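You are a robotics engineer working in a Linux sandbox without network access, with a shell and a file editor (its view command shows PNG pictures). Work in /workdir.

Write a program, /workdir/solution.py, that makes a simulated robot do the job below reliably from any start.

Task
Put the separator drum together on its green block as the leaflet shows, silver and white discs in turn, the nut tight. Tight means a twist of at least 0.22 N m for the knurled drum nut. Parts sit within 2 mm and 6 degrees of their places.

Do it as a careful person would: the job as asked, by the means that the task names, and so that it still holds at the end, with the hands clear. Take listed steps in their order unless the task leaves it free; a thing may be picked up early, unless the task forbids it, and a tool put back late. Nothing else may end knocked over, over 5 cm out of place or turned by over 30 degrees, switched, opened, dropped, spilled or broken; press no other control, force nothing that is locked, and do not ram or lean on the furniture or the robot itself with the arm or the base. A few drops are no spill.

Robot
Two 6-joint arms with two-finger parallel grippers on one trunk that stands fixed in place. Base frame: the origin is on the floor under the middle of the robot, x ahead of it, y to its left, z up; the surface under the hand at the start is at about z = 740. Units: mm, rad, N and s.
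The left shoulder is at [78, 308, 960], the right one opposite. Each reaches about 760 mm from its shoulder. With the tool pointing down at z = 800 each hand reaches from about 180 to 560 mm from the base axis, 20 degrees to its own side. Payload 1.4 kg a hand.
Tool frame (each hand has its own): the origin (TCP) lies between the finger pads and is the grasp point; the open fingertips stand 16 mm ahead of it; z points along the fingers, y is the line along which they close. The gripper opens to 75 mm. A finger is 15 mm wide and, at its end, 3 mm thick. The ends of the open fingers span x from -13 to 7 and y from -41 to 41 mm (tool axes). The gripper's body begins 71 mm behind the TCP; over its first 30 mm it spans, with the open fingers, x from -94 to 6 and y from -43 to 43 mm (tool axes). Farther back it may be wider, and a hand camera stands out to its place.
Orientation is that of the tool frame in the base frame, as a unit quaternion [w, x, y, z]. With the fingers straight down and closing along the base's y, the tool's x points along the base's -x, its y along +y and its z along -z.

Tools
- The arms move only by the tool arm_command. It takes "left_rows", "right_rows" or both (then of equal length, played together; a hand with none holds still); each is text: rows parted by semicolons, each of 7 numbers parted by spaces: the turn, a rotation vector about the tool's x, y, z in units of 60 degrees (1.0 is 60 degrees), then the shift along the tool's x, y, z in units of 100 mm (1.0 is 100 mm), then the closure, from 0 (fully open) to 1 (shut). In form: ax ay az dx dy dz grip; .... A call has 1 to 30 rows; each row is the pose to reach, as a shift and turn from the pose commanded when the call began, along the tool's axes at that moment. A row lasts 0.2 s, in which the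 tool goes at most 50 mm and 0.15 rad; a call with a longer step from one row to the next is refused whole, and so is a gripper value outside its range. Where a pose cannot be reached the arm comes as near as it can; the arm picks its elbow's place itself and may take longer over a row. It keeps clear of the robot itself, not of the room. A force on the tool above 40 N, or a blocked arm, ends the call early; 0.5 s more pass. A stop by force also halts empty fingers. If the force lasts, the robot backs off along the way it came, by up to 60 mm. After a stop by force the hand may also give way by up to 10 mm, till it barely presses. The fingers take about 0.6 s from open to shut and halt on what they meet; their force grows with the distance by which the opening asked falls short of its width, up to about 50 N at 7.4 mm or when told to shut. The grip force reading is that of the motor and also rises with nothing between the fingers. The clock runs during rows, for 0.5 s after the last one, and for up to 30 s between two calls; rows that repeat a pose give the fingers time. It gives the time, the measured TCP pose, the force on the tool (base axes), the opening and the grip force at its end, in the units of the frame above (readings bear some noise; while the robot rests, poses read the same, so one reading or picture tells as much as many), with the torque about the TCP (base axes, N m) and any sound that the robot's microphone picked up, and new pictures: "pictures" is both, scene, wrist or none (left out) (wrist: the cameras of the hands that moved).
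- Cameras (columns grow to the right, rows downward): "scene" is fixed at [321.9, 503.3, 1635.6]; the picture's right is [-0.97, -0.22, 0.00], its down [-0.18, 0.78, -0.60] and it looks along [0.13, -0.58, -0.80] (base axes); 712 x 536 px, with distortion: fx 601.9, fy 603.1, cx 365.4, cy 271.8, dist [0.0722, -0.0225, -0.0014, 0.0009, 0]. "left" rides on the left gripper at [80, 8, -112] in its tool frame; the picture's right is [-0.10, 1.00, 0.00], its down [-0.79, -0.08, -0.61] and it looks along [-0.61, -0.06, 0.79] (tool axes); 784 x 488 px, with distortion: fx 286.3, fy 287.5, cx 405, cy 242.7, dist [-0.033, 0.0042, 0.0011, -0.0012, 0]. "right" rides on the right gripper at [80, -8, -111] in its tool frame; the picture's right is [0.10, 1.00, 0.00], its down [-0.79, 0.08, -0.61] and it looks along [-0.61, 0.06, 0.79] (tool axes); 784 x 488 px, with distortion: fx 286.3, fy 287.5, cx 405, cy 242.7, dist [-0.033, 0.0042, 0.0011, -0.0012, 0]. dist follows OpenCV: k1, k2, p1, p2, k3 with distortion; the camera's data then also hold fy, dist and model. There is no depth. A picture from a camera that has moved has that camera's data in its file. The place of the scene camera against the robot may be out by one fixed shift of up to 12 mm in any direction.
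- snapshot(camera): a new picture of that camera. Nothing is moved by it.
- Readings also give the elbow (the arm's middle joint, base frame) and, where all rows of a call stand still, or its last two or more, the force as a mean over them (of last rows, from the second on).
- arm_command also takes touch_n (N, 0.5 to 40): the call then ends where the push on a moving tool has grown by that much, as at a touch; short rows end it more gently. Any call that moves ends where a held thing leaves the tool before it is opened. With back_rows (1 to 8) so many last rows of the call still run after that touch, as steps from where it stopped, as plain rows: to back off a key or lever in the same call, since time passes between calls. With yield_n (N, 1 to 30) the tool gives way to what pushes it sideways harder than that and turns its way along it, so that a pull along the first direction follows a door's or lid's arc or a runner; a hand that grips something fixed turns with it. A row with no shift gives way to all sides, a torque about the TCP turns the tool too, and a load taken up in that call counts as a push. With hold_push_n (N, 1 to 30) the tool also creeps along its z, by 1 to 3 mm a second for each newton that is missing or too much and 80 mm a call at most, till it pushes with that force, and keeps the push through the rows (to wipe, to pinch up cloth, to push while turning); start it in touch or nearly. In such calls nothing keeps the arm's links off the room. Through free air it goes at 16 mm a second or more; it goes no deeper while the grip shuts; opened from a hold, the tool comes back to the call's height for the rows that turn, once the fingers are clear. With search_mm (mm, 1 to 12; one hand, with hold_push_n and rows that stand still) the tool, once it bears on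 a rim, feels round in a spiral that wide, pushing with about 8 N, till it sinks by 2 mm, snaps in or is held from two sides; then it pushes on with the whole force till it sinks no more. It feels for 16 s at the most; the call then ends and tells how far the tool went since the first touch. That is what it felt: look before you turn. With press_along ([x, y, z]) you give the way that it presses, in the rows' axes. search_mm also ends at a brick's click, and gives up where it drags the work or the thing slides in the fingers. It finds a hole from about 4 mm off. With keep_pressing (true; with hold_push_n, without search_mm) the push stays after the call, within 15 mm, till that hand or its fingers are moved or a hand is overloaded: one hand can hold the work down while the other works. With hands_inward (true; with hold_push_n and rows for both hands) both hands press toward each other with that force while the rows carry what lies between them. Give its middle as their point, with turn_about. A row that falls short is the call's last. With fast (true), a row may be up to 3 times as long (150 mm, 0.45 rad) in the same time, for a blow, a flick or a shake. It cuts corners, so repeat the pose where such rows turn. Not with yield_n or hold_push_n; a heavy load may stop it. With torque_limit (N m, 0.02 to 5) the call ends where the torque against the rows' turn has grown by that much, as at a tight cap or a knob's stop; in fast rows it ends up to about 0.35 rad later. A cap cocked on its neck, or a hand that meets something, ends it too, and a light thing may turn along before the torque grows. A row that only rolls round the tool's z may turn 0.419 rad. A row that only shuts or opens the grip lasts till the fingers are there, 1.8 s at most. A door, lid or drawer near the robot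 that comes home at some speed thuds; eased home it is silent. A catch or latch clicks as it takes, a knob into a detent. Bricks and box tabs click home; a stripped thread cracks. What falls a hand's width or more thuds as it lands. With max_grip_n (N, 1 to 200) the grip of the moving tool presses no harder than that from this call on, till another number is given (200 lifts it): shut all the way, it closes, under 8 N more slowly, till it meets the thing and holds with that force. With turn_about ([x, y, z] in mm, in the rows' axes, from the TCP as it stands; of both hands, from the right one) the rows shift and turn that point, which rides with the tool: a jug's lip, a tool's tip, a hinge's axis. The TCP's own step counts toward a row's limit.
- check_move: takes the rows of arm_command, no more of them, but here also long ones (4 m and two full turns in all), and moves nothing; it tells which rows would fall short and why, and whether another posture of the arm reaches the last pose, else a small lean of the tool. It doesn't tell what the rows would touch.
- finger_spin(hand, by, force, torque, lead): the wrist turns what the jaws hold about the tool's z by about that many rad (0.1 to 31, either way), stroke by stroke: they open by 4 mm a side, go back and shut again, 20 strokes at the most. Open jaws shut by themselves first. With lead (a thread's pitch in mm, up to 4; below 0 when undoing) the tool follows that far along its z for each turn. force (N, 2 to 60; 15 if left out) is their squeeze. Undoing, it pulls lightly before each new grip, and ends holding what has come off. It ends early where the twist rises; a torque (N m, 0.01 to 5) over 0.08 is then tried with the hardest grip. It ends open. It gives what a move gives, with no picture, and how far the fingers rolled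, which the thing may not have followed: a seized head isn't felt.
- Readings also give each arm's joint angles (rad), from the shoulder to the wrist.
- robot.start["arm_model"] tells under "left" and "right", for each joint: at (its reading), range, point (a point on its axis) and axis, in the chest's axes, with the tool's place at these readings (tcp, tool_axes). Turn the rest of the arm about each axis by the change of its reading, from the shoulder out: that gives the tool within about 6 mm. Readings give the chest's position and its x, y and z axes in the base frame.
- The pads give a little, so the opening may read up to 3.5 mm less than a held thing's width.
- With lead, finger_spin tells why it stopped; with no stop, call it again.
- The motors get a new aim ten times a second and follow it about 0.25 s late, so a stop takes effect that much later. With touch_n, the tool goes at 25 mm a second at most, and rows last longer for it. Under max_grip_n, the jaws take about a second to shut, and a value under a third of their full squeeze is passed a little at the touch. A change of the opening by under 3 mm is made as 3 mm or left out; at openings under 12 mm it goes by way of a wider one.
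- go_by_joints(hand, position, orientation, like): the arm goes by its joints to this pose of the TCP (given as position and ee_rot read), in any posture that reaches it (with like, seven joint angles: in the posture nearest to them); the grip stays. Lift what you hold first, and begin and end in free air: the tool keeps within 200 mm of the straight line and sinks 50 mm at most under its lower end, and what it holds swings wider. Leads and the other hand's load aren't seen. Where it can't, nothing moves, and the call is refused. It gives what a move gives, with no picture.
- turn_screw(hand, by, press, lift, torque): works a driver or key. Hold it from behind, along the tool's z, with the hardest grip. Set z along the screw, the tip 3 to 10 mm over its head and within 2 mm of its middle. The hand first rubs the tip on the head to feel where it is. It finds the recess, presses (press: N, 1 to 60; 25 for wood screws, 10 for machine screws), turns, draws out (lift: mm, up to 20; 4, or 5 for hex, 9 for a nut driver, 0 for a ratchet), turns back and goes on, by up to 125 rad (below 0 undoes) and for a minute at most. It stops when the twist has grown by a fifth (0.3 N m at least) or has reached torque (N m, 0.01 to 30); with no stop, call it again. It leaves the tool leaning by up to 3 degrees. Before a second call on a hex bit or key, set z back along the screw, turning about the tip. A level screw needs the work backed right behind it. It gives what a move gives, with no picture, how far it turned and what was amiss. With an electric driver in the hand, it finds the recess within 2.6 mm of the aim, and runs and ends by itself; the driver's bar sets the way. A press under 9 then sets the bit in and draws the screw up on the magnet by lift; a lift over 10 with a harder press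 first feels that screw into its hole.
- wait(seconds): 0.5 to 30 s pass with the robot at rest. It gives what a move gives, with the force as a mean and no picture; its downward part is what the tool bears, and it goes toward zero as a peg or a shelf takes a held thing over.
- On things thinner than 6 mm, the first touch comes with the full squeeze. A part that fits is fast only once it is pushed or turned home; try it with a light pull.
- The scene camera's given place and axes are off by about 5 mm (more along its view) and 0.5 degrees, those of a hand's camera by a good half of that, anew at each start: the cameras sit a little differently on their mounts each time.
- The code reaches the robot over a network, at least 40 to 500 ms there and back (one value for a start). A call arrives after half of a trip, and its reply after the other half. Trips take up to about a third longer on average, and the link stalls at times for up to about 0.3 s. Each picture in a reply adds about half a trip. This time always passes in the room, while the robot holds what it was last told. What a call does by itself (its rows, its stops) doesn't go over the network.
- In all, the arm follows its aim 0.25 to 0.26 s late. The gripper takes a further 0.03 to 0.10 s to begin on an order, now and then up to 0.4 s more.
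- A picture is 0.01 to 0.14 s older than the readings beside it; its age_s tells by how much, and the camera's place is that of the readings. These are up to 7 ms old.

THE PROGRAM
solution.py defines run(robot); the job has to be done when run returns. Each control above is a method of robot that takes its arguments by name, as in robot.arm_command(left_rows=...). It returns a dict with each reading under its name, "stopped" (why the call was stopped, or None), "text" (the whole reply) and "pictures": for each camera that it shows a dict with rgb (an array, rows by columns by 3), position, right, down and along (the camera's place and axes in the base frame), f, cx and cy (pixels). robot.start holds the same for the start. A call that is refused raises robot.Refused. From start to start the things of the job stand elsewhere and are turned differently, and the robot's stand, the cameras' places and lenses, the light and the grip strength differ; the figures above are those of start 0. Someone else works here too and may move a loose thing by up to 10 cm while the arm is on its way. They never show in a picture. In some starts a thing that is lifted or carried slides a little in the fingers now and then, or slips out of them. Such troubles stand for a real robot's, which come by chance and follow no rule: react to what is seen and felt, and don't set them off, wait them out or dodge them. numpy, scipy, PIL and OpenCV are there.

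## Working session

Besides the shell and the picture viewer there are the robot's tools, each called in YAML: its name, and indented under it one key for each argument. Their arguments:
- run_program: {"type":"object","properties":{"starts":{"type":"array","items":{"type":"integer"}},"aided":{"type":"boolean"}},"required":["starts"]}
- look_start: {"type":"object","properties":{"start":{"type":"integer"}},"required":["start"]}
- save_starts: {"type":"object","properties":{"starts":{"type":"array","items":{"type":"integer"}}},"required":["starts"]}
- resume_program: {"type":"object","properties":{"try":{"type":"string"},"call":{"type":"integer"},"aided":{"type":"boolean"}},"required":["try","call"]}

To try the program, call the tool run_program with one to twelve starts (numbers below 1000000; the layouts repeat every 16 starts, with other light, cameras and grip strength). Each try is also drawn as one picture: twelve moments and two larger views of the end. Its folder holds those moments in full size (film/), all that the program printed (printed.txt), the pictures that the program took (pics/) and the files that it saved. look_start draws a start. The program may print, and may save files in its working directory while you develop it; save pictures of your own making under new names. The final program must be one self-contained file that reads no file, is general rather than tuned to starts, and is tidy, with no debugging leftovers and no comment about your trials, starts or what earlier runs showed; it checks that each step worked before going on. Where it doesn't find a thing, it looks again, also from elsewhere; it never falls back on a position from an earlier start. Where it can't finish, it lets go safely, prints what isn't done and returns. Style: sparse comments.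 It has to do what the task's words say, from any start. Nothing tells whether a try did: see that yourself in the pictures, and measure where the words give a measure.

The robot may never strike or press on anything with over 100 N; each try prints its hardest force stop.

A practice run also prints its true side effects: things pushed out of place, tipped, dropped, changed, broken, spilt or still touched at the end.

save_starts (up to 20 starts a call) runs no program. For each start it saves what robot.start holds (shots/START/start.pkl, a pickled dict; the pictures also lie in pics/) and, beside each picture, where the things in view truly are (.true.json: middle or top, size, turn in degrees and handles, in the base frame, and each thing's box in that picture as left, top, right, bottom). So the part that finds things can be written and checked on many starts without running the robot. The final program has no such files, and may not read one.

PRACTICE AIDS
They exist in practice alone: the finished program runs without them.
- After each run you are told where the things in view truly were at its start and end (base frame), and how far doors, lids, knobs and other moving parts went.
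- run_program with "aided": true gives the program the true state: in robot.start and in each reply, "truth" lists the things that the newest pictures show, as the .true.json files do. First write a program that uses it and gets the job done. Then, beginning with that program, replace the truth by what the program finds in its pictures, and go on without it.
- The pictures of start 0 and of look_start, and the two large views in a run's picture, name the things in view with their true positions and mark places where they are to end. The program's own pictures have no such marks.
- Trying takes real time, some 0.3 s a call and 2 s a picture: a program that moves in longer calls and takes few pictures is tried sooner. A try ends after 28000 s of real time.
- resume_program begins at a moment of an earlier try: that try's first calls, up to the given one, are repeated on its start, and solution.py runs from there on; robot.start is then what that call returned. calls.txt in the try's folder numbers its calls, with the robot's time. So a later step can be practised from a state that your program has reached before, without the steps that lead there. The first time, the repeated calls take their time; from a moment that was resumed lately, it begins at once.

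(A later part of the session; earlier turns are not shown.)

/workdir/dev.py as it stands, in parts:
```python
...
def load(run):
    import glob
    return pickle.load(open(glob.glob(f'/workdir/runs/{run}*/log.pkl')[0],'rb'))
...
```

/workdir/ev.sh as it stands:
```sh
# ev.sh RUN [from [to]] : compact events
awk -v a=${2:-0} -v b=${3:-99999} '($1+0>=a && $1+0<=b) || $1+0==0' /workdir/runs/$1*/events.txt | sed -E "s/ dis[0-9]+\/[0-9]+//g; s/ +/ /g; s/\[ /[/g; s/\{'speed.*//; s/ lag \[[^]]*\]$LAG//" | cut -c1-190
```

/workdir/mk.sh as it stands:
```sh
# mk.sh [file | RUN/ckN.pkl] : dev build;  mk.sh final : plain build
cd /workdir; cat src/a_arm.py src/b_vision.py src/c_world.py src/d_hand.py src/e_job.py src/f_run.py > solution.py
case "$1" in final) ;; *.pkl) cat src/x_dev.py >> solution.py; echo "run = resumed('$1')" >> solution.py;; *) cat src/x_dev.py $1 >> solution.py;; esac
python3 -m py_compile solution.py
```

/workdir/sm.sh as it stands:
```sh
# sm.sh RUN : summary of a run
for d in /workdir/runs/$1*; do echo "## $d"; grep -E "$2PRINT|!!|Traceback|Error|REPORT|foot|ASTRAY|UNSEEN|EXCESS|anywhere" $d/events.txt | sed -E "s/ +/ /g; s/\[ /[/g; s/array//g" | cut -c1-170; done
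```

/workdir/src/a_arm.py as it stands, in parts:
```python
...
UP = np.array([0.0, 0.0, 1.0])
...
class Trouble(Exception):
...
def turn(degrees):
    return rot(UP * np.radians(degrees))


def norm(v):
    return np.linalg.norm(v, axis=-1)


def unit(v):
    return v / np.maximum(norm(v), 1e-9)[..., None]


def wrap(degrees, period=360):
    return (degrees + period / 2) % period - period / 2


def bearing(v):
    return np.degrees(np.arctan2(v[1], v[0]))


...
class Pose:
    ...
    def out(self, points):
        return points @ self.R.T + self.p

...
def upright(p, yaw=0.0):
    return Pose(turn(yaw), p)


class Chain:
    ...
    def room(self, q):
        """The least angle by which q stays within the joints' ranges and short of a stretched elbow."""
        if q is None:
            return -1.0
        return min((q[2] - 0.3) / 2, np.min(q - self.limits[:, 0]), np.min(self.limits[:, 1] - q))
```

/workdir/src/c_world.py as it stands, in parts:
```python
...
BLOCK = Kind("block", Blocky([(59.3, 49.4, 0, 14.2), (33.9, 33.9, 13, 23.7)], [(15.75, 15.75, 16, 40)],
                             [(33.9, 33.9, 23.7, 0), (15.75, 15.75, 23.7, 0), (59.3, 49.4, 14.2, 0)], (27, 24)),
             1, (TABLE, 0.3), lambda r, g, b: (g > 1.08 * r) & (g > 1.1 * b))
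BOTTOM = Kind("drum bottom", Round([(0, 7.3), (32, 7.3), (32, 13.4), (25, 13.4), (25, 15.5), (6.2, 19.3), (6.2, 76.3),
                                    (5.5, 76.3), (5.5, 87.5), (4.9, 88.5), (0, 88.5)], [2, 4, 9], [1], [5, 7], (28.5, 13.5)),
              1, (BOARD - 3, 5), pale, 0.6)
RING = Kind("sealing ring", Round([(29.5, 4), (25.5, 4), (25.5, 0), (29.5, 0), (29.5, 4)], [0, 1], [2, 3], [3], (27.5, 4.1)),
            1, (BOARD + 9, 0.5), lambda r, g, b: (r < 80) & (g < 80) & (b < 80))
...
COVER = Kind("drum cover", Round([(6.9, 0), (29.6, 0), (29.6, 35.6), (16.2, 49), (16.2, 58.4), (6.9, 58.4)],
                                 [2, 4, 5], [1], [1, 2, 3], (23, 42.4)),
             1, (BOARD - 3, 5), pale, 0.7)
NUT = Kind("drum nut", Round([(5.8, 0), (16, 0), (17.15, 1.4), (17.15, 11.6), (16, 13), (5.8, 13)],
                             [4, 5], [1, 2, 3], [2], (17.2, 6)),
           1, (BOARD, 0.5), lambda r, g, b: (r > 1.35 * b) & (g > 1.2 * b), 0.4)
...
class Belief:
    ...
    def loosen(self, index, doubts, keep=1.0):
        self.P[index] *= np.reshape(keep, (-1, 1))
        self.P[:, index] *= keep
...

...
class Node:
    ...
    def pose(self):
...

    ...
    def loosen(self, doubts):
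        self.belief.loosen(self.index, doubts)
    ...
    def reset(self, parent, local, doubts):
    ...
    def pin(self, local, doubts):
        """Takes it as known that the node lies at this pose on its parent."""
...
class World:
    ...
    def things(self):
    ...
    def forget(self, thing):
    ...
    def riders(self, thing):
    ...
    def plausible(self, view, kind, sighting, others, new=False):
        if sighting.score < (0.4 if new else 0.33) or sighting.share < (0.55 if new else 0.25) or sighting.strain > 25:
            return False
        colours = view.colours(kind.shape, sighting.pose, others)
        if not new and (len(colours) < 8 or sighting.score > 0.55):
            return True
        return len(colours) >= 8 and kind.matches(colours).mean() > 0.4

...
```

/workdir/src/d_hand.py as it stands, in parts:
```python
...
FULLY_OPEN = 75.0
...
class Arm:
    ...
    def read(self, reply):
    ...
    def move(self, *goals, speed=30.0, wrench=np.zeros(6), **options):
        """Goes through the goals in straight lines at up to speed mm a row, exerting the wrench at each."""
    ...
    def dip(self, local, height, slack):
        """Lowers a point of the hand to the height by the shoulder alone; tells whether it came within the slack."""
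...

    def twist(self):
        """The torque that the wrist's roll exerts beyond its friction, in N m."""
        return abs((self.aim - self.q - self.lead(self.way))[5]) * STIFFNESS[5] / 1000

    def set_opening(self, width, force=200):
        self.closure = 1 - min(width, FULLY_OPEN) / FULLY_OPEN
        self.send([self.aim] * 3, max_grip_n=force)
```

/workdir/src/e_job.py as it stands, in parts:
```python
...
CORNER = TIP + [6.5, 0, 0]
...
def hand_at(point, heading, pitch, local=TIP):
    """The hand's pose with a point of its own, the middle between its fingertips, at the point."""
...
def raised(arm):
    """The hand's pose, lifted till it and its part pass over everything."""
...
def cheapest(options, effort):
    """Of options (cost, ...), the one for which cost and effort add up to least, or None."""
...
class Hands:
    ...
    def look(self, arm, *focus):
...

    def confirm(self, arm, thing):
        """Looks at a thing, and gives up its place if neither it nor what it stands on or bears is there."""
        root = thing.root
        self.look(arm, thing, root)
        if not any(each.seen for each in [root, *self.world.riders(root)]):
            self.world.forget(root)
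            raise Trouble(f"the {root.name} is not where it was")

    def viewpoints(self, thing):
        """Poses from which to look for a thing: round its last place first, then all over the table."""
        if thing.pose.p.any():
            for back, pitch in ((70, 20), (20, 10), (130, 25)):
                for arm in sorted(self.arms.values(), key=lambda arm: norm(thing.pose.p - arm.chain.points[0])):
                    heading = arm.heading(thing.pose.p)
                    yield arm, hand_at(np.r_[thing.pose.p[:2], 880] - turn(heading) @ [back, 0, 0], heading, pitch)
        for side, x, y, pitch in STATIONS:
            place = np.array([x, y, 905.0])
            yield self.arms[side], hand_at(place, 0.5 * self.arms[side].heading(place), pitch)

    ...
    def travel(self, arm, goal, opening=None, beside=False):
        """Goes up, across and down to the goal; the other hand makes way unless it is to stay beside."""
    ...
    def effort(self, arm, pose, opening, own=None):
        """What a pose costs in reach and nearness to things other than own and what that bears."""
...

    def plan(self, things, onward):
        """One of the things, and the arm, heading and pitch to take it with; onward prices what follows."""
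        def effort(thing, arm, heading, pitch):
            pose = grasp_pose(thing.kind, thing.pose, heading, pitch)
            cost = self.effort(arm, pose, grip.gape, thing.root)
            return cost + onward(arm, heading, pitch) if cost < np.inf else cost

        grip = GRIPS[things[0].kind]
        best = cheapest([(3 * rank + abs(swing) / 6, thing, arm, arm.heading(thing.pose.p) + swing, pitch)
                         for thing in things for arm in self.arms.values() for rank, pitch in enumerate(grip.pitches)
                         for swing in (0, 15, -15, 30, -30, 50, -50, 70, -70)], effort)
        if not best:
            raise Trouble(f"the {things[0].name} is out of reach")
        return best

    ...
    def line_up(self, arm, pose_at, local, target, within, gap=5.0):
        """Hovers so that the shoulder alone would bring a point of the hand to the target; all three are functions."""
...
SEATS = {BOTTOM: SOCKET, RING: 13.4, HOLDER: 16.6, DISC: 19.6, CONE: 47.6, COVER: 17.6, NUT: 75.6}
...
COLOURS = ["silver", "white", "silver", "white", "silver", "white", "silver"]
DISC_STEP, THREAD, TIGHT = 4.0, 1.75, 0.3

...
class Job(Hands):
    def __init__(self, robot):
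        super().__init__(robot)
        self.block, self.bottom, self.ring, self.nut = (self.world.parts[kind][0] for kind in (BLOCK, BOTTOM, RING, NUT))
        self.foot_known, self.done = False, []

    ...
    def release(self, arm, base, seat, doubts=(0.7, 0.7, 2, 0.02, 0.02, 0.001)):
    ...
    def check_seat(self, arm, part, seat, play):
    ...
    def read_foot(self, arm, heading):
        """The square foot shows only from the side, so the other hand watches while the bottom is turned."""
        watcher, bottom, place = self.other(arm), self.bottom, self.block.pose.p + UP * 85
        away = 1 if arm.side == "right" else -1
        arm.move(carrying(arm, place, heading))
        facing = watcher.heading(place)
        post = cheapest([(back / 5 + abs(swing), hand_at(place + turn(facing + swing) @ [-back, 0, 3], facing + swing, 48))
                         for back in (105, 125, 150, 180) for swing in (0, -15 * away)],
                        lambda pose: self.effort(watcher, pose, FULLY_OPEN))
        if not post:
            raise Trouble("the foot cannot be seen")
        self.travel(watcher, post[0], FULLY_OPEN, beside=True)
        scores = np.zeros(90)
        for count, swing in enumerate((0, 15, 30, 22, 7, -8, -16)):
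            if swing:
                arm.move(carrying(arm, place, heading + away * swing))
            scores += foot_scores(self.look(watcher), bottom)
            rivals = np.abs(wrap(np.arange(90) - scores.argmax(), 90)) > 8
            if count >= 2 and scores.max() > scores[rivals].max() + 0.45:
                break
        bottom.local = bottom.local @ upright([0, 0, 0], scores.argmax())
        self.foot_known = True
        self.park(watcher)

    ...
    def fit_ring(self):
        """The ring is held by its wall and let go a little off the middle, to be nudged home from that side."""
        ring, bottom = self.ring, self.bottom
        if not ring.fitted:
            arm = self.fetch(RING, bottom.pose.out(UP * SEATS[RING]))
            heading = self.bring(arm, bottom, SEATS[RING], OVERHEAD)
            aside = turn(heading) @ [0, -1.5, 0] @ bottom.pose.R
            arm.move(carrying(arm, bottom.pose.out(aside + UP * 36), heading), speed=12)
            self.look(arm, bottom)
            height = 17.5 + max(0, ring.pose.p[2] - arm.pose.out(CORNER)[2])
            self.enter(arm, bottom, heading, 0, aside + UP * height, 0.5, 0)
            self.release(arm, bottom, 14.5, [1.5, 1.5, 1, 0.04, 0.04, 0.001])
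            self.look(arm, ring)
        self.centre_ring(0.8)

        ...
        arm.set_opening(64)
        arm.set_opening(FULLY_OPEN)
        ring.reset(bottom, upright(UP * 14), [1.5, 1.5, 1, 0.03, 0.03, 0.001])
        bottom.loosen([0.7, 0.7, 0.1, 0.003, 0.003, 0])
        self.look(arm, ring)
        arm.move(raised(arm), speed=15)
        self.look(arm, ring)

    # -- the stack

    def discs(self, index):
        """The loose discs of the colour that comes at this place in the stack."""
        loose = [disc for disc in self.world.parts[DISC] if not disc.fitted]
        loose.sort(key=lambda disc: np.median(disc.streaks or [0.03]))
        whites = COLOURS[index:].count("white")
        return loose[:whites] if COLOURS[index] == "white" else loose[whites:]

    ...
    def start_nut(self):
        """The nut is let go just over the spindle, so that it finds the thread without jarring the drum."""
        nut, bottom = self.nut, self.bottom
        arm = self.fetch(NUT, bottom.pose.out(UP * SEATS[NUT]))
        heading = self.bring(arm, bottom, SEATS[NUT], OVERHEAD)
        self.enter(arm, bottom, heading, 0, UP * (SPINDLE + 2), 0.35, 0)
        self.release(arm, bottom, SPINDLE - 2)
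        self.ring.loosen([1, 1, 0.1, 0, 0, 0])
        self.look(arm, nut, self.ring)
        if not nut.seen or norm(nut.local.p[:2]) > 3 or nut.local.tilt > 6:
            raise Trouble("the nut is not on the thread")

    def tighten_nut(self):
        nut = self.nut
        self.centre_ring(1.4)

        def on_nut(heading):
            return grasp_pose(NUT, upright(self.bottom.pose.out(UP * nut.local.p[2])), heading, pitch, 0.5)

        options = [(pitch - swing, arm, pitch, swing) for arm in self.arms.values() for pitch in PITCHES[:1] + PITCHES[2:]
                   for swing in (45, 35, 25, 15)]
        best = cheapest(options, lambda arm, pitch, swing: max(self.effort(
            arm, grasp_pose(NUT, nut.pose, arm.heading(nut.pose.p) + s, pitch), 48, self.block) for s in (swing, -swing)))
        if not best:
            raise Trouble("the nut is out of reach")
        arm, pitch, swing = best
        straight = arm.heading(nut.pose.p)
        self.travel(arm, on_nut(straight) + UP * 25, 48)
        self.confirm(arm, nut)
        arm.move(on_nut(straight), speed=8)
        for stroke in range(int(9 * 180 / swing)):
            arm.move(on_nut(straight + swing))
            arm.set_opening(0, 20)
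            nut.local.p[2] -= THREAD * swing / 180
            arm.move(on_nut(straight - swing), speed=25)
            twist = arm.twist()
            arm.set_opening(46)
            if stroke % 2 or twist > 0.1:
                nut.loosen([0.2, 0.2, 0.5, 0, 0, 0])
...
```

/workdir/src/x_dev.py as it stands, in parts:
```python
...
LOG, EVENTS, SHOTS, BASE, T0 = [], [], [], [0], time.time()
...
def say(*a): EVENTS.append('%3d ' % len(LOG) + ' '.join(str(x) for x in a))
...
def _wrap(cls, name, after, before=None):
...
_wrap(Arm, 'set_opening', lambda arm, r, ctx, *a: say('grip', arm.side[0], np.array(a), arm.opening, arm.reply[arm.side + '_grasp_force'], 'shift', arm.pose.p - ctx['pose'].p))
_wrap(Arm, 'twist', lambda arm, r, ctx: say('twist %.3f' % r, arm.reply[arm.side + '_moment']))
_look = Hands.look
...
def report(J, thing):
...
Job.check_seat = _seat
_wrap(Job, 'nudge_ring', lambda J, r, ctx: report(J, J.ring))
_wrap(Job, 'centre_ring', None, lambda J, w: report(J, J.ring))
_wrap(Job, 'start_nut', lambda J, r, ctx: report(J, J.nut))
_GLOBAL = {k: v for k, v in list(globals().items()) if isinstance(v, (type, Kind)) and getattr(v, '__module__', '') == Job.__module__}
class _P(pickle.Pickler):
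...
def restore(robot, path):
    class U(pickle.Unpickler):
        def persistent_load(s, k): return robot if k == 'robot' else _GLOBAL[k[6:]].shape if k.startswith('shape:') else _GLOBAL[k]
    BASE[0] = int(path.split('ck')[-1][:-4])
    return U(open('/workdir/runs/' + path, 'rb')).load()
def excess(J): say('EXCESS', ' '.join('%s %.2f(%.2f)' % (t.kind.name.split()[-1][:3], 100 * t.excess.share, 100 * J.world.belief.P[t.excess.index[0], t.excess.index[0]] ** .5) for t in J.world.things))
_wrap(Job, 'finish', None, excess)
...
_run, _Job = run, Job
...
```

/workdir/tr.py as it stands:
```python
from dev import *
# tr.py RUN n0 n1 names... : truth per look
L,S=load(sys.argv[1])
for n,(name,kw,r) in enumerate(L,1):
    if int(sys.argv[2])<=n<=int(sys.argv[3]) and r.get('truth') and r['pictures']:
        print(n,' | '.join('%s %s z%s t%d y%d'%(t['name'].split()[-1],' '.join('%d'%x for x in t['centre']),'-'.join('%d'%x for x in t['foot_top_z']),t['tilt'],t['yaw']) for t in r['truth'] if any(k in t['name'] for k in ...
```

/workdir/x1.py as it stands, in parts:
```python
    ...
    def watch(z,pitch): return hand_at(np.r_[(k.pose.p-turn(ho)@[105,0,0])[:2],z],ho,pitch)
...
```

```bash
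cd /workdir && python3 - <<'E'
p='src/e_job.py'; s=open(p).read()
def rep(a,b,n=1):
    global s
    assert s.count(a)>=1,a; s=s.replace(a,b)
def between(a,b,new):
    global s
    i=s.index(a); j=s.index(b,i) if b else len(s); s=s[:i]+new+s[j:]
rep('''    def plan(self, things, onward):''','''    def watch(self, arm, place, nearest, beside=False):
        """Brings the hand's camera almost level with a place, if there is room."""
        facing = arm.heading(place)
        post = cheapest([(back / 5 + abs(swing) + rise, hand_at(place + turn(facing + swing) @ [-back, 0, rise], facing + swing, 48))
                         for back in nearest + np.array([0, 20, 45, 75]) for swing in (0, 15, -15) for rise in (3, 18)],
                        lambda pose: self.effort(arm, pose, FULLY_OPEN))
        if post:
            self.travel(arm, post[0], FULLY_OPEN, beside)
        return post is not None

    def plan(self, things, onward):''')
between('''        facing = watcher.heading(place)''','''        scores = np.zeros(90)''','''        if not self.watch(watcher, place, 105, beside=True):
            raise Trouble("the foot cannot be seen")
''')
rep('''        self.block, self.bottom, self.ring, self.nut = (self.world.parts[kind][0] for kind in (BLOCK, BOTTOM, RING, NUT))
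''','''        self.block, self.bottom, self.ring, self.cover, self.nut = (
            self.world.parts[kind][0] for kind in (BLOCK, BOTTOM, RING, COVER, NUT))
''')
between('''            self.release(arm, bottom, 14.5''','''    # -- the stack''','''            self.release(arm, bottom, SEATS[RING])
        self.centre_ring()

    def centre_ring(self):
        for tries_left in reversed(range(5)):
            if self.ring_seated():
                return
            if tries_left:
                self.nudge_ring()
        raise Trouble("the sealing ring is not seated")

    def ring_seated(self):
        """A ring that is off its middle rides on the boss, which lifts it and the cover."""
        ring, bottom = self.ring, self.bottom
        parts = [part for part in (ring, self.cover) if part.fitted]
        for part in parts:
            part.reset(bottom, upright(UP * (SEATS[part.kind] + 1)), [1.5, 1.5, 1.5, 0.03, 0.03, 0.001])
        bottom.loosen([0.7, 0.7, 0.1, 0.003, 0.003, 0])
        sightings = 0
        for arm in sorted(self.arms.values(), key=lambda arm: norm(arm.pose.p - bottom.pose.p)):
            if not self.cover.fitted and sightings:
                break
            if self.watch(arm, bottom.pose.out(UP * (36 if self.cover.fitted else 60)), 60):
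                self.confirm(arm, *parts)
                sightings += bool(parts[-1].seen)
        top = parts[-1].local
        if not sightings or top.p[2] > SEATS[parts[-1].kind] + 0.9 or top.tilt > 1.7 or norm(ring.local.p[:2]) > 2:
            return False
        for part in parts:
            part.pin(upright(UP * SEATS[part.kind]), [0.5, 0.5, 0.3, 0.005, 0.005, 1])
        return True

    def nudge_ring(self):
        """Straddles the drum off centre and closes, so that one finger pushes the ring's proud side in."""
        bottom = self.bottom
        proud = unit(sum(part.pose.p - bottom.pose.p for part in (self.ring, self.cover) if part.fitted) * [1, 1, 0])

        def target(heading):
            side = turn(heading) @ [0, 1, 0]
            return bottom.pose.out(UP * 14.8) - 3.5 * side * np.sign(side @ proud) - turn(heading) @ [3, 0, 0]

        options = [(abs(swing) / 4 + pitch + abs(wrap(heading + 90 - bearing(proud), 180)), arm, heading, pitch)
                   for arm in self.arms.values() for pitch in (30, 35, 40, 45) for swing in range(-50, 51, 5)
                   for heading in [arm.heading(bottom.pose.p) + swing] if pitch > 30 or not self.nut.fitted]
        best = cheapest(options, lambda arm, heading, pitch: self.effort(
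            arm, hand_at(target(heading), heading, pitch, CORNER), FULLY_OPEN, self.block))
        if not best:
            raise Trouble("the sealing ring is out of reach")
        arm, heading, pitch = best
        self.travel(arm, hand_at(target(heading) + UP * 70, heading, pitch, CORNER), FULLY_OPEN)
        self.confirm(arm, bottom)
        self.line_up(arm, lambda point: hand_at(point, heading, pitch, CORNER), lambda: CORNER, lambda: target(heading), 0.8, 7)
        arm.dip(CORNER, target(heading)[2], 0.6)
        arm.set_opening(64)
        arm.set_opening(FULLY_OPEN)
        arm.move(raised(arm), speed=15)

''')
between('''    def confirm(self''','''    def viewpoints''','''    def confirm(self, arm, *things):
        """Looks at things, and gives up their place if neither they nor what they stand on or bear is there."""
        root = things[0].root
        self.look(arm, root, *things)
        if not any(each.seen for each in [root, *self.world.riders(root)]):
            self.world.forget(root)
            raise Trouble(f"the {root.name} is not where it was")

''')
rep('''        self.ring.loosen([1, 1, 0.1, 0, 0, 0])
        self.look(arm, nut, self.ring)
''','''        self.cover.loosen(self.cover.slip)
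        self.look(arm, nut)
''')
rep('self.centre_ring(1.4)','self.centre_ring()')
between('''        for stroke in range(int(9''',None,'''        torques = []
        for stroke in range(int(9 * 180 / swing)):
            arm.move(on_nut(straight + swing), speed=45)
            arm.set_opening(0, 20)
            nut.local.p[2] -= THREAD * swing / 180
            arm.move(on_nut(straight - swing), speed=35)
            torques.append(arm.torque())
            stiff = torques[-1] > np.median(torques) + 0.1
            arm.set_opening(46)
            if stroke % 3 == 2 or stiff:
                nut.loosen([0.2, 0.2, 0.5, 0, 0, 0])
                self.confirm(arm, nut)
            if nut.local.p[2] < SEATS[NUT] + (2 if stiff else -0.5):
                break
        friction = min(np.median(torques), 0.25)
        for _ in range(8):
            arm.move(on_nut(heading := straight + swing), speed=45)
            arm.set_opening(0)
            twist = 0
            while twist < TIGHT and heading > straight - swing:
                heading -= 2 if twist > 0.12 else 5
                arm.move(on_nut(heading), speed=5)
                twist = arm.torque() - friction
            arm.move(arm.pose)
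            arm.set_opening(46)
            if twist >= TIGHT:
                break
        arm.move(raised(arm), speed=15)
        self.check_seat(arm, nut, SEATS[NUT], 0.5)
        if twist < TIGHT:
            raise Trouble("the nut is not tight")
''')
rep('4.0, 1.75, 0.3','4.0, 1.75, 0.45')
open(p,'w').write(s)
p='src/d_hand.py'; s=open(p).read()
between('    def twist(self):','    def set_opening','''    def torque(self):
        return abs(self.reply[self.side + "_moment"][2])

''')
open(p,'w').write(s)
p='src/c_world.py'; s=open(p).read()
rep('(0.55 if new else 0.25)','(0.55 if new else 0.15)')
open(p,'w').write(s)
p='src/x_dev.py'; s=open(p).read()
rep("_wrap(Arm, 'twist', lambda arm, r, ctx: say('twist %.3f' % r, arm.reply[arm.side + '_moment']))","_wrap(Arm, 'torque', lambda arm, r, ctx: say('twist %.2f' % r, 'lag %.0f' % ((arm.aim - arm.q)[5] * 1000)))")
rep("_wrap(Job, 'nudge_ring', lambda J, r, ctx: report(J, J.ring))\n_wrap(Job, 'centre_ring', None, lambda J, w: report(J, J.ring))\n","_wrap(Job, 'ring_seated', lambda J, r, ctx: [say('ring_seated', r)] + [report(J, t) for t in (J.ring, J.cover) if t.fitted])\n")
open(p,'w').write(s)
E
sh mk.sh 024_start0/ck356.pkl
```

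```text
(no output)
```

resume_program:
  try: "024_start0"
  call: 356
  aided: true

```text
start 0: the program ran to its end; ended at 703 s after 0 calls; force stops 0; side effects: none; picture: runs/025_start0/film.png
truly, at the start (base frame, mm): green drum block middle [454.0, -79.0, 752.0], turned -158.0 degrees; drum bottom middle [556.0, -270.0, 794.0], turned -19.0 degrees; rubber sealing ring middle [431.0, -356.0, 761.0], turned 1.0 degrees; disc holder middle [525.0, -354.0, 775.0], turned 1.0 degrees; silver disc middle [377.0, 134.0, 768.0], turned 2.0 degrees; white disc middle [380.0, 54.0, 768.0], turned 2.0 degrees; silver disc middle [449.0, 216.0, 768.0], turned 2.0 degrees; white disc middle [525.0, 139.0, 768.0], turned 2.0 degrees; silver disc middle [528.0, 59.0, 768.0], turned 2.0 degrees; white disc middle [454.0, 57.0, 768.0], turned 2.0 degrees; silver disc middle [375.0, 214.0, 768.0], turned 2.0 degrees; red dividing cone middle [451.0, 136.0, 773.0], turned 2.0 degrees; drum cover middle [391.0, -261.0, 779.0], turned -64.0 degrees; knurled drum nut middle [484.0, -293.0, 756.0], turned 1.0 degrees; white drying board middle [472.0, -295.0, 749.0], turned 1.0 degrees; noodle machine crank middle [574.0, 644.0, 927.0], turned to 0.0 degrees (shut 0.0, open 360.0)
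truly, at the end (base frame, mm): green drum block middle [454.0, -79.0, 752.0], turned -158.0 degrees; drum bottom middle [453.0, -78.0, 800.0], turned 22.0 degrees; rubber sealing ring middle [450.0, -79.0, 776.0], turned 53.0 degrees; silver disc middle [452.0, -79.0, 790.0], turned -14.0 degrees; white disc middle [452.0, -78.0, 786.0], turned -15.0 degrees; silver disc middle [452.0, -79.0, 798.0], turned -29.0 degrees; white disc middle [452.0, -79.0, 802.0], turned -23.0 degrees; silver disc middle [452.0, -79.0, 806.0], turned -16.0 degrees; white disc middle [452.0, -79.0, 794.0], turned -11.0 degrees; silver disc middle [452.0, -78.0, 782.0], turned -24.0 degrees; red dividing cone middle [452.0, -78.0, 815.0], turned -19.0 degrees; drum cover middle [451.0, -78.0, 807.0], turned -41.0 degrees; knurled drum nut middle [453.0, -78.0, 849.0], turned 29.0 degrees; peg board middle [452.0, 137.0, 760.0], turned 2.0 degrees; white drying board middle [472.0, -295.0, 749.0], turned 1.0 degrees; drum leaflet middle [755.0, -73.0, 873.0], turned -98.0 degrees
truly, parts that move: noodle machine crank turns from 0 (shut) to 360 (open) degrees: 0 at the start, 0 to 0 on the way, 0 at the end
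py", line 1218, in persist
    return step(*details)
  File "solution.py", line 1440, in tighten_nut
    self.centre_ring()
    ~~~~~~~~~~~~~~~~^^
  File "solution.py", line 1351, in centre_ring
    if self.ring_seated():
       ~~~~~~~~~~~~~~~~^^
  File "solution.py", line 1527, in g
    r = f(self, *a, **k); after and after(self, r, ctx, *a, **k); return r
  File "solution.py", line 1360, in ring_seated
    parts = [part for part in (ring, self.cover) if part.fitted]
                                     ^^^^^^^^^^
AttributeError: 'Job' object has no attribute 'cover'. Did you mean: 'lower'?
```

```bash
cd /workdir; sh ev.sh 025 0 45 | cut -c1-170; grep twist runs/025*/events.txt | cut -d' ' -f3- | tr '\n' ';'; sh sm.sh 025 | tail -5
```

```text
 1 STEP tighten_nut []
 1 CHECKPOINT call 356 real 830
 1 Traceback (most recent call last):
 File "solution.py", line 1600, in run
 try: f(Spy(robot))
 ~^^^^^^^^^^^^
 File "solution.py", line 1609, in f
 _run(robot)
 ~~~~^^^^^^^
 File "solution.py", line 1492, in run
 job.assemble()
 ~~~~~~~~~~~~^^
 File "solution.py", line 1209, in assemble
 self.persist(step, details)
 ~~~~~~~~~~~~^^^^^^^^^^^^^^^
 File "solution.py", line 1527, in g
 r = f(self, *a, **k); after and after(self, r, ctx, *a, **k); return r
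 File "solution.py", line 1218, in persist
 return step(*details)
 File "solution.py", line 1440, in tighten_nut
 self.centre_ring()
 ~~~~~~~~~~~~~~~~^^
 File "solution.py", line 1351, in centre_ring
 if self.ring_seated():
 ~~~~~~~~~~~~~~~~^^
 File "solution.py", line 1527, in g
 r = f(self, *a, **k); after and after(self, r, ctx, *a, **k); return r
 File "solution.py", line 1360, in ring_seated
 parts = [part for part in (ring, self.cover) if part.fitted]
 ^^^^^^^^^^
AttributeError: 'Job' object has no attribute 'cover'. Did you mean: 'lower'?

## /workdir/runs/025_start0
 1 Traceback (most recent call last):
AttributeError: 'Job' object has no attribute 'cover'. Did you mean: 'lower'?
```

```bash
cd /workdir && python3 - <<'E'
p='src/x_dev.py'; s=open(p).read()
s=s.replace("    return U(open('/workdir/runs/' + path, 'rb')).load()\n","""    J = U(open('/workdir/runs/' + path, 'rb')).load(); n = len(EVENTS); new = _Job(robot); del EVENTS[n:]
    J.cover = J.world.parts[COVER][0]
    for a, b in [(J, new), (J.world, new.world), *zip(J.arms.values(), new.arms.values()), *[(t, new.block) for ts in J.world.parts.values() for t in ts]]:
        for k, v in vars(b).items(): vars(a).setdefault(k, v)
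    return J
""")
open(p,'w').write(s)
E
sh mk.sh 024_start0/ck356.pkl
```

```text
(no output)
```

resume_program:
  try: "024_start0"
  call: 356
  aided: true

```text
start 0: the program ran to its end; ended at 703 s after 0 calls; force stops 0; side effects: none; picture: runs/026_start0/film.png
truly, at the start (base frame, mm): green drum block middle [454.0, -79.0, 752.0], turned -158.0 degrees; drum bottom middle [556.0, -270.0, 794.0], turned -19.0 degrees; rubber sealing ring middle [431.0, -356.0, 761.0], turned 1.0 degrees; disc holder middle [525.0, -354.0, 775.0], turned 1.0 degrees; silver disc middle [377.0, 134.0, 768.0], turned 2.0 degrees; white disc middle [380.0, 54.0, 768.0], turned 2.0 degrees; silver disc middle [449.0, 216.0, 768.0], turned 2.0 degrees; white disc middle [525.0, 139.0, 768.0], turned 2.0 degrees; silver disc middle [528.0, 59.0, 768.0], turned 2.0 degrees; white disc middle [454.0, 57.0, 768.0], turned 2.0 degrees; silver disc middle [375.0, 214.0, 768.0], turned 2.0 degrees; red dividing cone middle [451.0, 136.0, 773.0], turned 2.0 degrees; drum cover middle [391.0, -261.0, 779.0], turned -64.0 degrees; knurled drum nut middle [484.0, -293.0, 756.0], turned 1.0 degrees; white drying board middle [472.0, -295.0, 749.0], turned 1.0 degrees; noodle machine crank middle [574.0, 644.0, 927.0], turned to 0.0 degrees (shut 0.0, open 360.0)
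truly, at the end (base frame, mm): green drum block middle [454.0, -79.0, 752.0], turned -158.0 degrees; drum bottom middle [453.0, -78.0, 800.0], turned 22.0 degrees; rubber sealing ring middle [450.0, -79.0, 776.0], turned 53.0 degrees; drum cover middle [451.0, -78.0, 807.0], turned -41.0 degrees; knurled drum nut middle [453.0, -78.0, 849.0], turned 29.0 degrees; peg board middle [452.0, 137.0, 760.0], turned 2.0 degrees; white drying board middle [472.0, -295.0, 749.0], turned 1.0 degrees; drum leaflet middle [755.0, -73.0, 873.0], turned -98.0 degrees; noodle machine crank middle [574.0, 644.0, 927.0], turned to 0.0 degrees (shut 0.0, open 360.0); noodle tray middle [560.0, 700.0, 852.0], turned 0.0 degrees
truly, parts that move: noodle machine crank turns from 0 (shut) to 360 (open) degrees: 0 at the start, 0 to 0 on the way, 0 at the end
                     ~~~~^^^^^^^
  File "solution.py", line 1195, in __init__
    super().__init__(robot)
    ~~~~~~~~~~~~~~~~^^^^^^^
  File "solution.py", line 983, in __init__
    self.arms = {side: Arm(robot, side, self.world.belief) for side in ("right", "left")}
                       ~~~^^^^^^^^^^^^^^^^^^^^^^^^^^^^^^^^
  File "solution.py", line 728, in __init__
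    self.lens = self.mount(robot.start)
                ~~~~~~~~~~^^^^^^^^^^^^^
  File "solution.py", line 763, in mount
    view = View(reply["pictures"][self.side])
                ~~~~~~~~~~~~~~~~~^^^^^^^^^^^
KeyError: 'left'
```

```bash
cd /workdir; sh ev.sh 026 0 45 | cut -c1-170; grep twist runs/026*/events.txt | cut -d' ' -f3- | tr '\n' ';'; sh sm.sh 026 | tail -5
```

```text
 1 Traceback (most recent call last):
 File "solution.py", line 1604, in run
 try: f(Spy(robot))
 ~^^^^^^^^^^^^
 File "solution.py", line 1613, in f
 _run(robot)
 ~~~~^^^^^^^
 File "solution.py", line 1490, in run
 job = Job(robot)
 File "solution.py", line 1612, in <lambda>
 Job = lambda robot: restore(robot, path)
 ~~~~~~~^^^^^^^^^^^^^
 File "solution.py", line 1595, in restore
 J = U(open('/workdir/runs/' + path, 'rb')).load(); n = len(EVENTS); new = _Job(robot); del EVENTS[n:]
 ~~~~^^^^^^^
 File "solution.py", line 1195, in __init__
 super().__init__(robot)
 ~~~~~~~~~~~~~~~~^^^^^^^
 File "solution.py", line 983, in __init__
 self.arms = {side: Arm(robot, side, self.world.belief) for side in ("right", "left")}
 ~~~^^^^^^^^^^^^^^^^^^^^^^^^^^^^^^^^
 File "solution.py", line 728, in __init__
 self.lens = self.mount(robot.start)
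 ~~~~~~~~~~^^^^^^^^^^^^^
 File "solution.py", line 763, in mount
 view = View(reply["pictures"][self.side])
 ~~~~~~~~~~~~~~~~~^^^^^^^^^^^
KeyError: 'left'

## /workdir/runs/026_start0
 1 Traceback (most recent call last):
KeyError: 'left'
```

```bash
cd /workdir && sed -i "s|new = _Job(robot); del EVENTS|new = _Job(type('F', (), dict(start=pickle.load(open('/workdir/shots/0/start.pkl', 'rb'))))); del EVENTS|" src/x_dev.py && sh mk.sh 024_start0/ck356.pkl
```

```text
(no output)
```

resume_program:
  try: "024_start0"
  call: 356
  aided: true

```text
start 0: the program ran to its end; ended at 1167 s after 152 calls; force stops 0; side effects: none; picture: runs/027_start0/film.png
truly, at the start (base frame, mm): green drum block middle [454.0, -79.0, 752.0], turned -158.0 degrees; drum bottom middle [556.0, -270.0, 794.0], turned -19.0 degrees; rubber sealing ring middle [431.0, -356.0, 761.0], turned 1.0 degrees; disc holder middle [525.0, -354.0, 775.0], turned 1.0 degrees; silver disc middle [377.0, 134.0, 768.0], turned 2.0 degrees; white disc middle [380.0, 54.0, 768.0], turned 2.0 degrees; silver disc middle [449.0, 216.0, 768.0], turned 2.0 degrees; white disc middle [525.0, 139.0, 768.0], turned 2.0 degrees; silver disc middle [528.0, 59.0, 768.0], turned 2.0 degrees; white disc middle [454.0, 57.0, 768.0], turned 2.0 degrees; silver disc middle [375.0, 214.0, 768.0], turned 2.0 degrees; red dividing cone middle [451.0, 136.0, 773.0], turned 2.0 degrees; drum cover middle [391.0, -261.0, 779.0], turned -64.0 degrees; knurled drum nut middle [484.0, -293.0, 756.0], turned 1.0 degrees; white drying board middle [472.0, -295.0, 749.0], turned 1.0 degrees; noodle machine crank middle [574.0, 644.0, 927.0], turned to 0.0 degrees (shut 0.0, open 360.0)
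truly, at the end (base frame, mm): green drum block middle [453.0, -79.0, 752.0], turned -158.0 degrees; drum bottom middle [453.0, -79.0, 800.0], turned 20.0 degrees; rubber sealing ring middle [454.0, -79.0, 772.0], turned 50.0 degrees; drum cover middle [454.0, -78.0, 803.0], turned -44.0 degrees; knurled drum nut middle [453.0, -79.0, 839.0], turned 18.0 degrees; white drying board middle [472.0, -295.0, 749.0], turned 1.0 degrees; peg board middle [452.0, 137.0, 760.0], turned 2.0 degrees
truly, parts that move: noodle machine crank turns from 0 (shut) to 360 (open) degrees: 0 at the start, 0 to 0 on the way, 0 at the end
152 The drum is together and its nut is tight.
```

```bash
cd /workdir; sh ev.sh 027 0 45 | cut -c1-170; grep twist runs/027*/events.txt | cut -d' ' -f3- | tr '\n' ';'; sh sm.sh 027 | tail -5
```

```text
 1 STEP tighten_nut []
 1 CHECKPOINT call 356 real 1
 2 move r t704 [452. -82.8 885.6] d [0. 0. 0.1] err [0.4 0.2 0.9 0. -0. 0. ]
 3 grip r [75.] 75.0 0.0 shift [0. 0. -0.1]
 4 move r t710 [392.8 -114.8 806.1] d [-59.5 -32.2 -80.4] err [-1.7 -0.6 -3.2 -0.3 0.3 -0.1]
 5 look r jump [0.2 0.1 0.2] blo48/2 rin61/1 nut52/0 cov52/1
 6 move r t716 [307.5 -389.1 945.3] d [-83.9 -273.8 142.1] err [-0.4 0.2 -0.2 0.1 0.1 -0.2]
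 7 move l t717 [309.9 391.5 948. ] d [0. 0. 0.] err [-0.1 0.3 0. 0. 0. -0. ]
 8 grip l [75.] 75.0 0.1 shift [0.1 0.2 0.1]
 9 move l t725 [403.8 -30.4 806.2] d [94. -422.4 -142. ] err [-3.9 -0.2 -2.5 0.2 0.3 -0.2]
 10 ASTRAY sealing ring [-0.4 2.6 0.5 0.3 0.1 -0. ]
 10 look l jump [-1.5 2.4 -2.9] blo35/2 rin71/6 nut54/1 cov57/7
 10 ring_seated False
 10 == REPORT sealing ring seen local [-0.1 2.4 16.5] tilt 1.1 ('rubber sealing ring', array([-3., -1.]), [773.0, 778.0], 1, 53.0)
 10 == REPORT drum cover seen local [0.5 1.5 20.6] tilt 0.7 ('drum cover', array([-2., 0.]), [777.0, 836.0], 1, -41.0)
 11 move l t730 [456.4 -73. 858. ] d [58.1 -44.8 57.3] err [-0.8 1. -1.2 0. -0.1 0.2]
 12 look l jump [-1. 0.1 -0.9] blo60/1 nut67/1 cov62/2 bot52/1
 13 move l t734 [458.8 -74.8 795. ] d [4.1 -2.8 -60.9] err [-0.5 0.2 1.1 0.1 0. 0.1]
 16 trim 0.93 -> 0.11 in 3
 17 look l jump [-0.5 0.4 -1.1] blo52/2 rin66/1 nut73/3 cov51/2
 20 dip True 6.7 -> -2.0 [-2.6 2.3 -8.7]
 21 grip l [64] 64.0 0.6 shift [-0.4 -0.1 -0.1]
 22 grip l [75.] 75.0 0.1 shift [-0.1 0.1 -0.2]
 23 move l t749 [455.4 -72.5 883.8] d [0. 0. 98.] err [0.3 -0.2 0.9 -0.1 -0.1 0. ]
 24 move l t753 [403.8 -30.7 806.2] d [-51.9 42. -78.6] err [-3.9 1.7 -3. 0.4 0.2 -0. ]
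 25 look l jump [-0.9 1. -0.3] blo41/1 rin70/0 nut53/5 cov56/0
 26 move l t760 [307.5 389.1 945.3] d [-91.5 417. 142.5] err [2.1 0.7 0.1 0. -0.3 0.1]
 27 move r t765 [393.6 -114.6 806.1] d [84.1 277.1 -142.6] err [-1.9 -1.4 -2. -0.4 0.3 -0. ]
 28 look r jump [-0.5 -0.5 -1.2] blo48/0 rin75/0 nut47/1 cov51/2
 28 ring_seated True
 28 == REPORT sealing ring seen local [-0.2 -0.2 13.5] tilt 0.0 ('rubber sealing ring', array([0., 0.]), [770.0, 775.0], 0, 53.0)
 28 == REPORT drum cover seen local [0.3 -0.5 17.5] tilt 0.1 ('drum cover', array([0., 1.]), [774.0, 833.0], 0, -41.0)
 29 move r t768 [391.1 -116.6 881.5] d [0. 0. 78.6] err [0.4 0.2 2.4 0.2 -0.4 0.1]
 30 grip r [48] 48.0 0.0 shift [-0. -0. 0.1]
 31 move r t773 [452. -82.6 886.2] d [60.5 33.8 2.2] err [0.2 0.4 1.4 0.1 -0.1 0.2]
 32 look r jump [-0. -0.1 -1. ] blo52/0 nut69/1 cov55/2
 33 move r t776 [452.2 -82.5 861.3] d [0. -0.3 -25.3] err [0.6 0.3 2.6 0.1 -0.3 -0. ]
 34 move r t779 [455.4 -85.1 861.3] d [2.6 -2.8 -2.6] err [0.2 0.1 3.2 0.1 -0. 0. ]
 35 grip r [0 20] 33.5 20.2 shift [0.2 -0.3 -0. ]
 36 move r t786 [451.7 -78.5 860.8] d [-4. 6.7 -3.6] err [0.5 -1.1 3.8 -0.3 -0.2 0.5]
 36 twist 0.13 lag 23
 37 grip r [46] 46.3 0.1 shift [-0.1 -0. -0. ]
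 38 move r t793 [455.4 -85.1 860.8] d [3.2 -5.4 -3.8] err [0.1 -0.9 2.7 -0.2 0.1 -0.2]
 39 grip r [0 20] 33.5 20.3 shift [0.1 0. 0. ]
 40 move r t800 [451.7 -78.5 860.4] d [-3.8 7.4 -3.2] err [-0.5 -1.3 2.4 -0.4 -0. 0.4]
 40 twist 0.14 lag 21
 41 grip r [46] 45.5 0.0 shift [0. -0.1 0. ]
 42 move r t808 [455.4 -85.1 860.4] d [4.1 -5.2 -2.4] err [0.2 0.7 2.5 0.1 -0. -0.3]
 43 grip r [0 20] 33.5 19.5 shift [0.7 -0.1 -0. ]
 44 move r t815 [451.7 -78.5 859.9] d [-4.5 6. -2.9] err [0.7 -2. 1.5 -0.4 -0.2 0.1]
 44 twist 0.12 lag 19
 45 grip r [46] 46.3 0.0 shift [0.1 0. 0.3]
twist 0.13 lag 23;twist 0.14 lag 21;twist 0.12 lag 19;twist 0.13 lag 21;twist 0.15 lag 25;twist 0.16 lag 25;twist 0.17 lag 22;twist 0.14 lag 20;twist 0.13 lag 20;twist 0.14 lag 22;twist 0.14 lag 20;twist 0.15 lag 22;twist 0.14 lag 22;twist 0.13 lag 20;twist 0.15 lag 22;0.15 lag 23;0.15 lag 23;0.11 lag 18;0.17 lag 18;0.12 lag 20;0.17 lag 22;0.16 lag 22;0.13 lag 25;0.19 lag 29;0.34 lag 36;0.41 lag 40;0.28 lag 28;0.22 lag 27;0.60 lag 60; 28 == REPORT sealing ring seen local [-0.2 -0.2 13.5] tilt 0.0 ('rubber sealing ring', ([0., 0.]), [770.0, 775.0], 0, 53.0)
 28 == REPORT drum cover seen local [0.3 -0.5 17.5] tilt 0.1 ('drum cover', ([0., 1.]), [774.0, 833.0], 0, -41.0)
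152 == REPORT drum nut seen local [-0.2 -0.4 75.7] tilt 0.4 ('knurled drum nut', ([0., 0.]), [832.0, 845.0], 0, 18.0)
152 PRINT The drum is together and its nut is tight.
152 EXCESS blo -0.03(0.13) con -0.18(0.20) hol 0.37(0.20) rin -0.30(0.14) nut 0.04(0.23) cov -0.09(0.16) bot -0.13(0.13) dis 0.49(0.19) dis 0.66(0.26) dis 0.42(0.26) dis 
```

```bash
cd /workdir; ls -l --time-style=full-iso runs/027_start0 | awk '{print $7,$9}' | tr '\n' ';'
python3 tr.py 024 450 490 nut bottom cover| cut -c1-250; LAG=X sh ev.sh 024 469 489 | cut -c1-170; python3 tr.py 027 120 160 nut bottom cover| cut -c1-250; LAG=X sh ev.sh 027 132 152 | cut -c1-170
```

```text
 ;00:00:00.000000000 calls.txt;05:12:29.470193930 ck356.pkl;05:43:21.617166077 events.txt;05:43:47.904342883 film;00:00:00.000000000 film.png;05:43:21.612342070 log.pkl;05:43:17.634670140 pics;05:43:17.840341953 printed.txt;05:12:27.464401214 solution.py;450 bottom 453 -79 800 z756-845 t0 y19 | cover 454 -78 803 z774-832 t0 y-44 | nut 453 -79 841 z834-847 t0 y32
459 bottom 454 -79 800 z756-845 t0 y20 | cover 454 -78 803 z774-832 t0 y-44 | nut 454 -79 840 z833-846 t0 y-148
468 bottom 454 -79 800 z756-845 t0 y20 | cover 454 -78 803 z774-832 t0 y-44 | nut 454 -79 839 z832-845 t0 y33
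473 bottom 454 -79 800 z756-845 t0 y19 | cover 454 -78 803 z774-832 t0 y-45 | nut 454 -79 839 z832-845 t0 y-9
489 bottom 453 -79 800 z756-845 t0 y20 | cover 454 -78 803 z774-832 t0 y-52 | nut 453 -79 839 z832-845 t0 y-20
469 move r t1104 [454.3 -85.2 851.3] d [4.2 -5.7 -1.3] err [0.8 -0.1 1.6 0.1 -0.2 -0.1] lag [-6 23 -19 14 -12 -13]
470 grip r [0 20] 33.7 19.0 shift [-0.1 -0.5 -0.3]
471 move r t1112 [450.7 -78.7 850.8] d [-4.3 7.1 -1.7] err [0.6 -0.5 1.2 -0.1 -0.2 1.1] lag [8 26 -24 21 14 33]
471 twist 0.103 [0.14, -0.02, 0.26]
472 grip r [46] 46.2 0.2 shift [0. 0. 0.]
473 look r jump [0.1 0.2 0.3] blo65/2 nut63/0 cov61/0 bot69/0
474 move r t1121 [454.3 -85.2 851.2] d [2.9 -6.3 -1.1] err [0.3 0.8 0.8 0. -0.2 -0. ] lag [-9 22 -21 18 -13 -15]
475 grip r [0] 33.7 50.0 shift [0.6 -0.5 0.1]
476 move r t1125 [453.9 -85.1 851.2] d [-1.3 -0.1 -0.9] err [0.9 0.6 1.1 0.2 -0.4 1.3] lag [7 -27 16 -16 18 35]
476 twist 0.111 [0.02, 0.22, 0.33]
477 move r t1127 [453.7 -85. 851.2] d [-1.1 -0.6 -1.1] err [1. 1. 1.2 0.5 -0.4 1.3] lag [8 -27 16 -15 23 34]
477 twist 0.110 [0.0, 0.18, 0.21]
478 move r t1130 [453.5 -84.9 851.2] d [-1.2 -0.9 -1.2] err [1.2 1.2 1.3 0.3 -0.5 1.8] lag [7 -28 18 -17 22 44]
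478 twist 0.157 [0.01, 0.18, 0.38]
479 move r t1132 [453.4 -84.9 851.2] d [-1.4 -1.1 -1.3] err [1.1 1.2 1.2 0.5 -0.8 2.3] lag [7 -22 8 -7 25 53]
479 twist 0.201 [0.08, 0.21, 0.5]
480 move r t1134 [453.2 -84.8 851.2] d [-1.3 -1.1 -1.2] err [1.5 2. 1.5 0.3 -0.8 3. ] lag [6 22 -20 -15 25 62]
480 twist 0.248 [-0.04, 0.11, 0.56]
481 move r t1137 [453.1 -84.7 851.2] d [-1.6 -1.9 -1.5] err [1.9 1.9 1.3 0.2 -0.7 3. ] lag [6 19 22 -18 25 63]
481 twist 0.250 [0.04, 0.21, 0.61]
482 move r t1140 [452.9 -84.6 851.2] d [-2.1 -1.8 -1.3] err [1.6 1.7 1. 0.3 -0.9 2.9] lag [6 -25 13 -9 24 62]
482 twist 0.247 [0.06, 0.16, 0.63]
483 move r t1143 [452.7 -84.5 851.2] d [-1.8 -1.6 -1. ] err [1.5 1.5 0.2 0.2 -0.8 3.2] lag [6 24 14 -10 26 67]
483 twist 0.272 [-0.04, 0.19, 0.67]
484 move r t1146 [452.6 -84.4 851.2] d [-1.7 -1.4 -0.2] err [2. 1.7 1. 0.1 -0.9 3.3] lag [6 -28 17 -12 25 69]
484 twist 0.282 [0.06, 0.13, 0.61]
485 move r t1148 [452.5 -84.3 851.2] d [-2.2 -1.6 -1. ] err [2.1 1.5 1.1 0.2 -1.1 3.6] lag [6 -25 11 -6 27 74]
485 twist 0.307 [0.01, 0.11, 0.65]
486 move r t1150 [454.5 -82.8 852.3] d [0. 0. 0.] err [-0.1 0.3 -0. 0. -0. 0. ] lag [6 -29 16 -16 12 12]
487 grip r [46] 46.1 0.1 shift [0.4 0.2 0.1]
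488 move r t1154 [454.9 -82.3 885.5] d [0. 0. 33.1] err [-0.5 -0.6 -0.2 -0.2 0.1 -0. ] lag [7 -29 -22 13 10 15]
489 look r jump [-0.3 0.6 -0.1] blo48/4 nut46/0 cov61/0 bot67/7
489 == REPORT drum nut seen local [-0.2 -0.3 75.5] tilt 0.1 ('knurled drum nut', array([0., 0.]), [832.0, 845.0], 0, -20.0)
489 PRINT The drum is together and its nut is tight.
489 EXCESS blo -0.01(0.13) con -0.19(0.21) hol 0.38(0.20) rin -0.28(0.14) nut 0.20(0.24) cov -0.14(0.16) bot -0.13(0.13) dis 0.48(0.19) dis 0.65(0.26) dis 0.42(0.26) dis 
124 bottom 453 -79 800 z756-845 t0 y20 | cover 454 -78 803 z774-832 t0 y-43 | nut 453 -79 840 z834-847 t0 y-58
137 bottom 453 -79 800 z756-845 t0 y19 | cover 454 -78 803 z774-832 t0 y-44 | nut 453 -79 839 z832-845 t0 y33
142 bottom 454 -79 800 z756-845 t0 y19 | cover 454 -78 803 z774-832 t0 y-44 | nut 454 -79 839 z832-845 t0 y18
152 bottom 453 -79 800 z756-845 t0 y20 | cover 454 -78 803 z774-832 t0 y-44 | nut 453 -79 839 z832-845 t0 y18
132 grip r [46] 45.6 0.0 shift [0.1 0. 0.4]
133 move r t1114 [454.8 -85.4 851.6] d [3.7 -5.3 -1.5] err [-0.2 0.5 1.7 -0. 0. -0.1] lag [-8 21 -17 10 -13 -16]
134 grip r [0 20] 33.6 17.4 shift [1.1 -0.2 0.4]
135 move r t1121 [451.1 -78.9 851.1] d [-4.5 6.2 -2.5] err [1.3 -0.6 2.3 -0.4 -0.4 0.8] lag [7 24 -19 17 7 29]
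135 twist 0.19 lag 29
136 grip r [46] 45.6 0.1 shift [-0.1 -0.1 -0.2]
137 look r jump [-0.1 -0.2 -0.2] blo62/4 nut62/0 cov60/0 bot65/0
138 move r t1129 [454.7 -85.4 851.4] d [2.5 -5.8 -1.7] err [0. 0.3 1.3 -0.2 -0.1 -0.4] lag [-9 23 -18 11 -18 -20]
139 grip r [0 20] 33.6 17.5 shift [0.6 -0.2 0.9]
140 move r t1136 [451.1 -78.9 850.9] d [-4.3 6.5 -2.7] err [-0.6 0.2 2.7 -0.2 0.2 1.4] lag [6 24 -17 8 16 36]
140 twist 0.34 lag 36
141 grip r [46] 46.2 0.1 shift [-0.1 -0.1 -0.1]
142 look r jump [-0.3 0. -0.3] blo64/4 nut62/0 cov60/0 bot66/0
143 move r t1144 [454.7 -85.4 851.3] d [4.6 -6.7 -1.9] err [0.2 0.4 1.5 -0.2 -0.1 -0.4] lag [-10 21 -17 12 -19 -21]
144 grip r [0] 33.9 50.6 shift [0.3 -0.1 0. ]
145 move r t1148 [454.3 -85.3 851.3] d [-0.9 -0.1 -1.5] err [0.4 0.9 1.4 0. -0.7 1.6] lag [4 -24 12 -14 14 40]
145 twist 0.41 lag 40
146 move r t1151 [454.1 -85.2 851.3] d [-0.5 -0.8 -1.4] err [0.9 1.5 0.9 0.3 -0.4 1. ] lag [-8 23 16 -13 17 28]
146 twist 0.28 lag 28
147 move r t1153 [453.9 -85.1 851.3] d [-1.1 -1.5 -0.9] err [1. 1.1 1.3 0.4 -0.4 0.9] lag [-6 -26 16 -14 20 27]
147 twist 0.22 lag 27
148 move r t1156 [453.5 -84.9 851.3] d [-1.4 -0.9 -1.3] err [1.2 1.3 1.3 0.1 -0.8 2.8] lag [5 -25 14 -14 22 60]
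148 twist 0.60 lag 60
149 move r t1158 [454.7 -83.6 852.6] d [0. 0. 0.] err [-0.1 0.2 0.1 0. -0. 0. ] lag [7 -29 16 -17 13 12]
150 grip r [46] 46.1 0.0 shift [0. -0. -0.]
151 move r t1161 [454.6 -83.4 885.5] d [0. 0. 32.8] err [-0.1 -0.3 0.2 -0.1 0.1 -0. ] lag [7 -30 -18 11 10 12]
152 look r jump [0.2 0.1 0.2] blo49/1 nut52/0 cov61/2 bot69/8
152 == REPORT drum nut seen local [-0.2 -0.4 75.7] tilt 0.4 ('knurled drum nut', array([0., 0.]), [832.0, 845.0], 0, 18.0)
152 PRINT The drum is together and its nut is tight.
152 EXCESS blo -0.03(0.13) con -0.18(0.20) hol 0.37(0.20) rin -0.30(0.14) nut 0.04(0.23) cov -0.09(0.16) bot -0.13(0.13) dis 0.49(0.19) dis 0.66(0.26) dis 0.42(0.26) dis 
```

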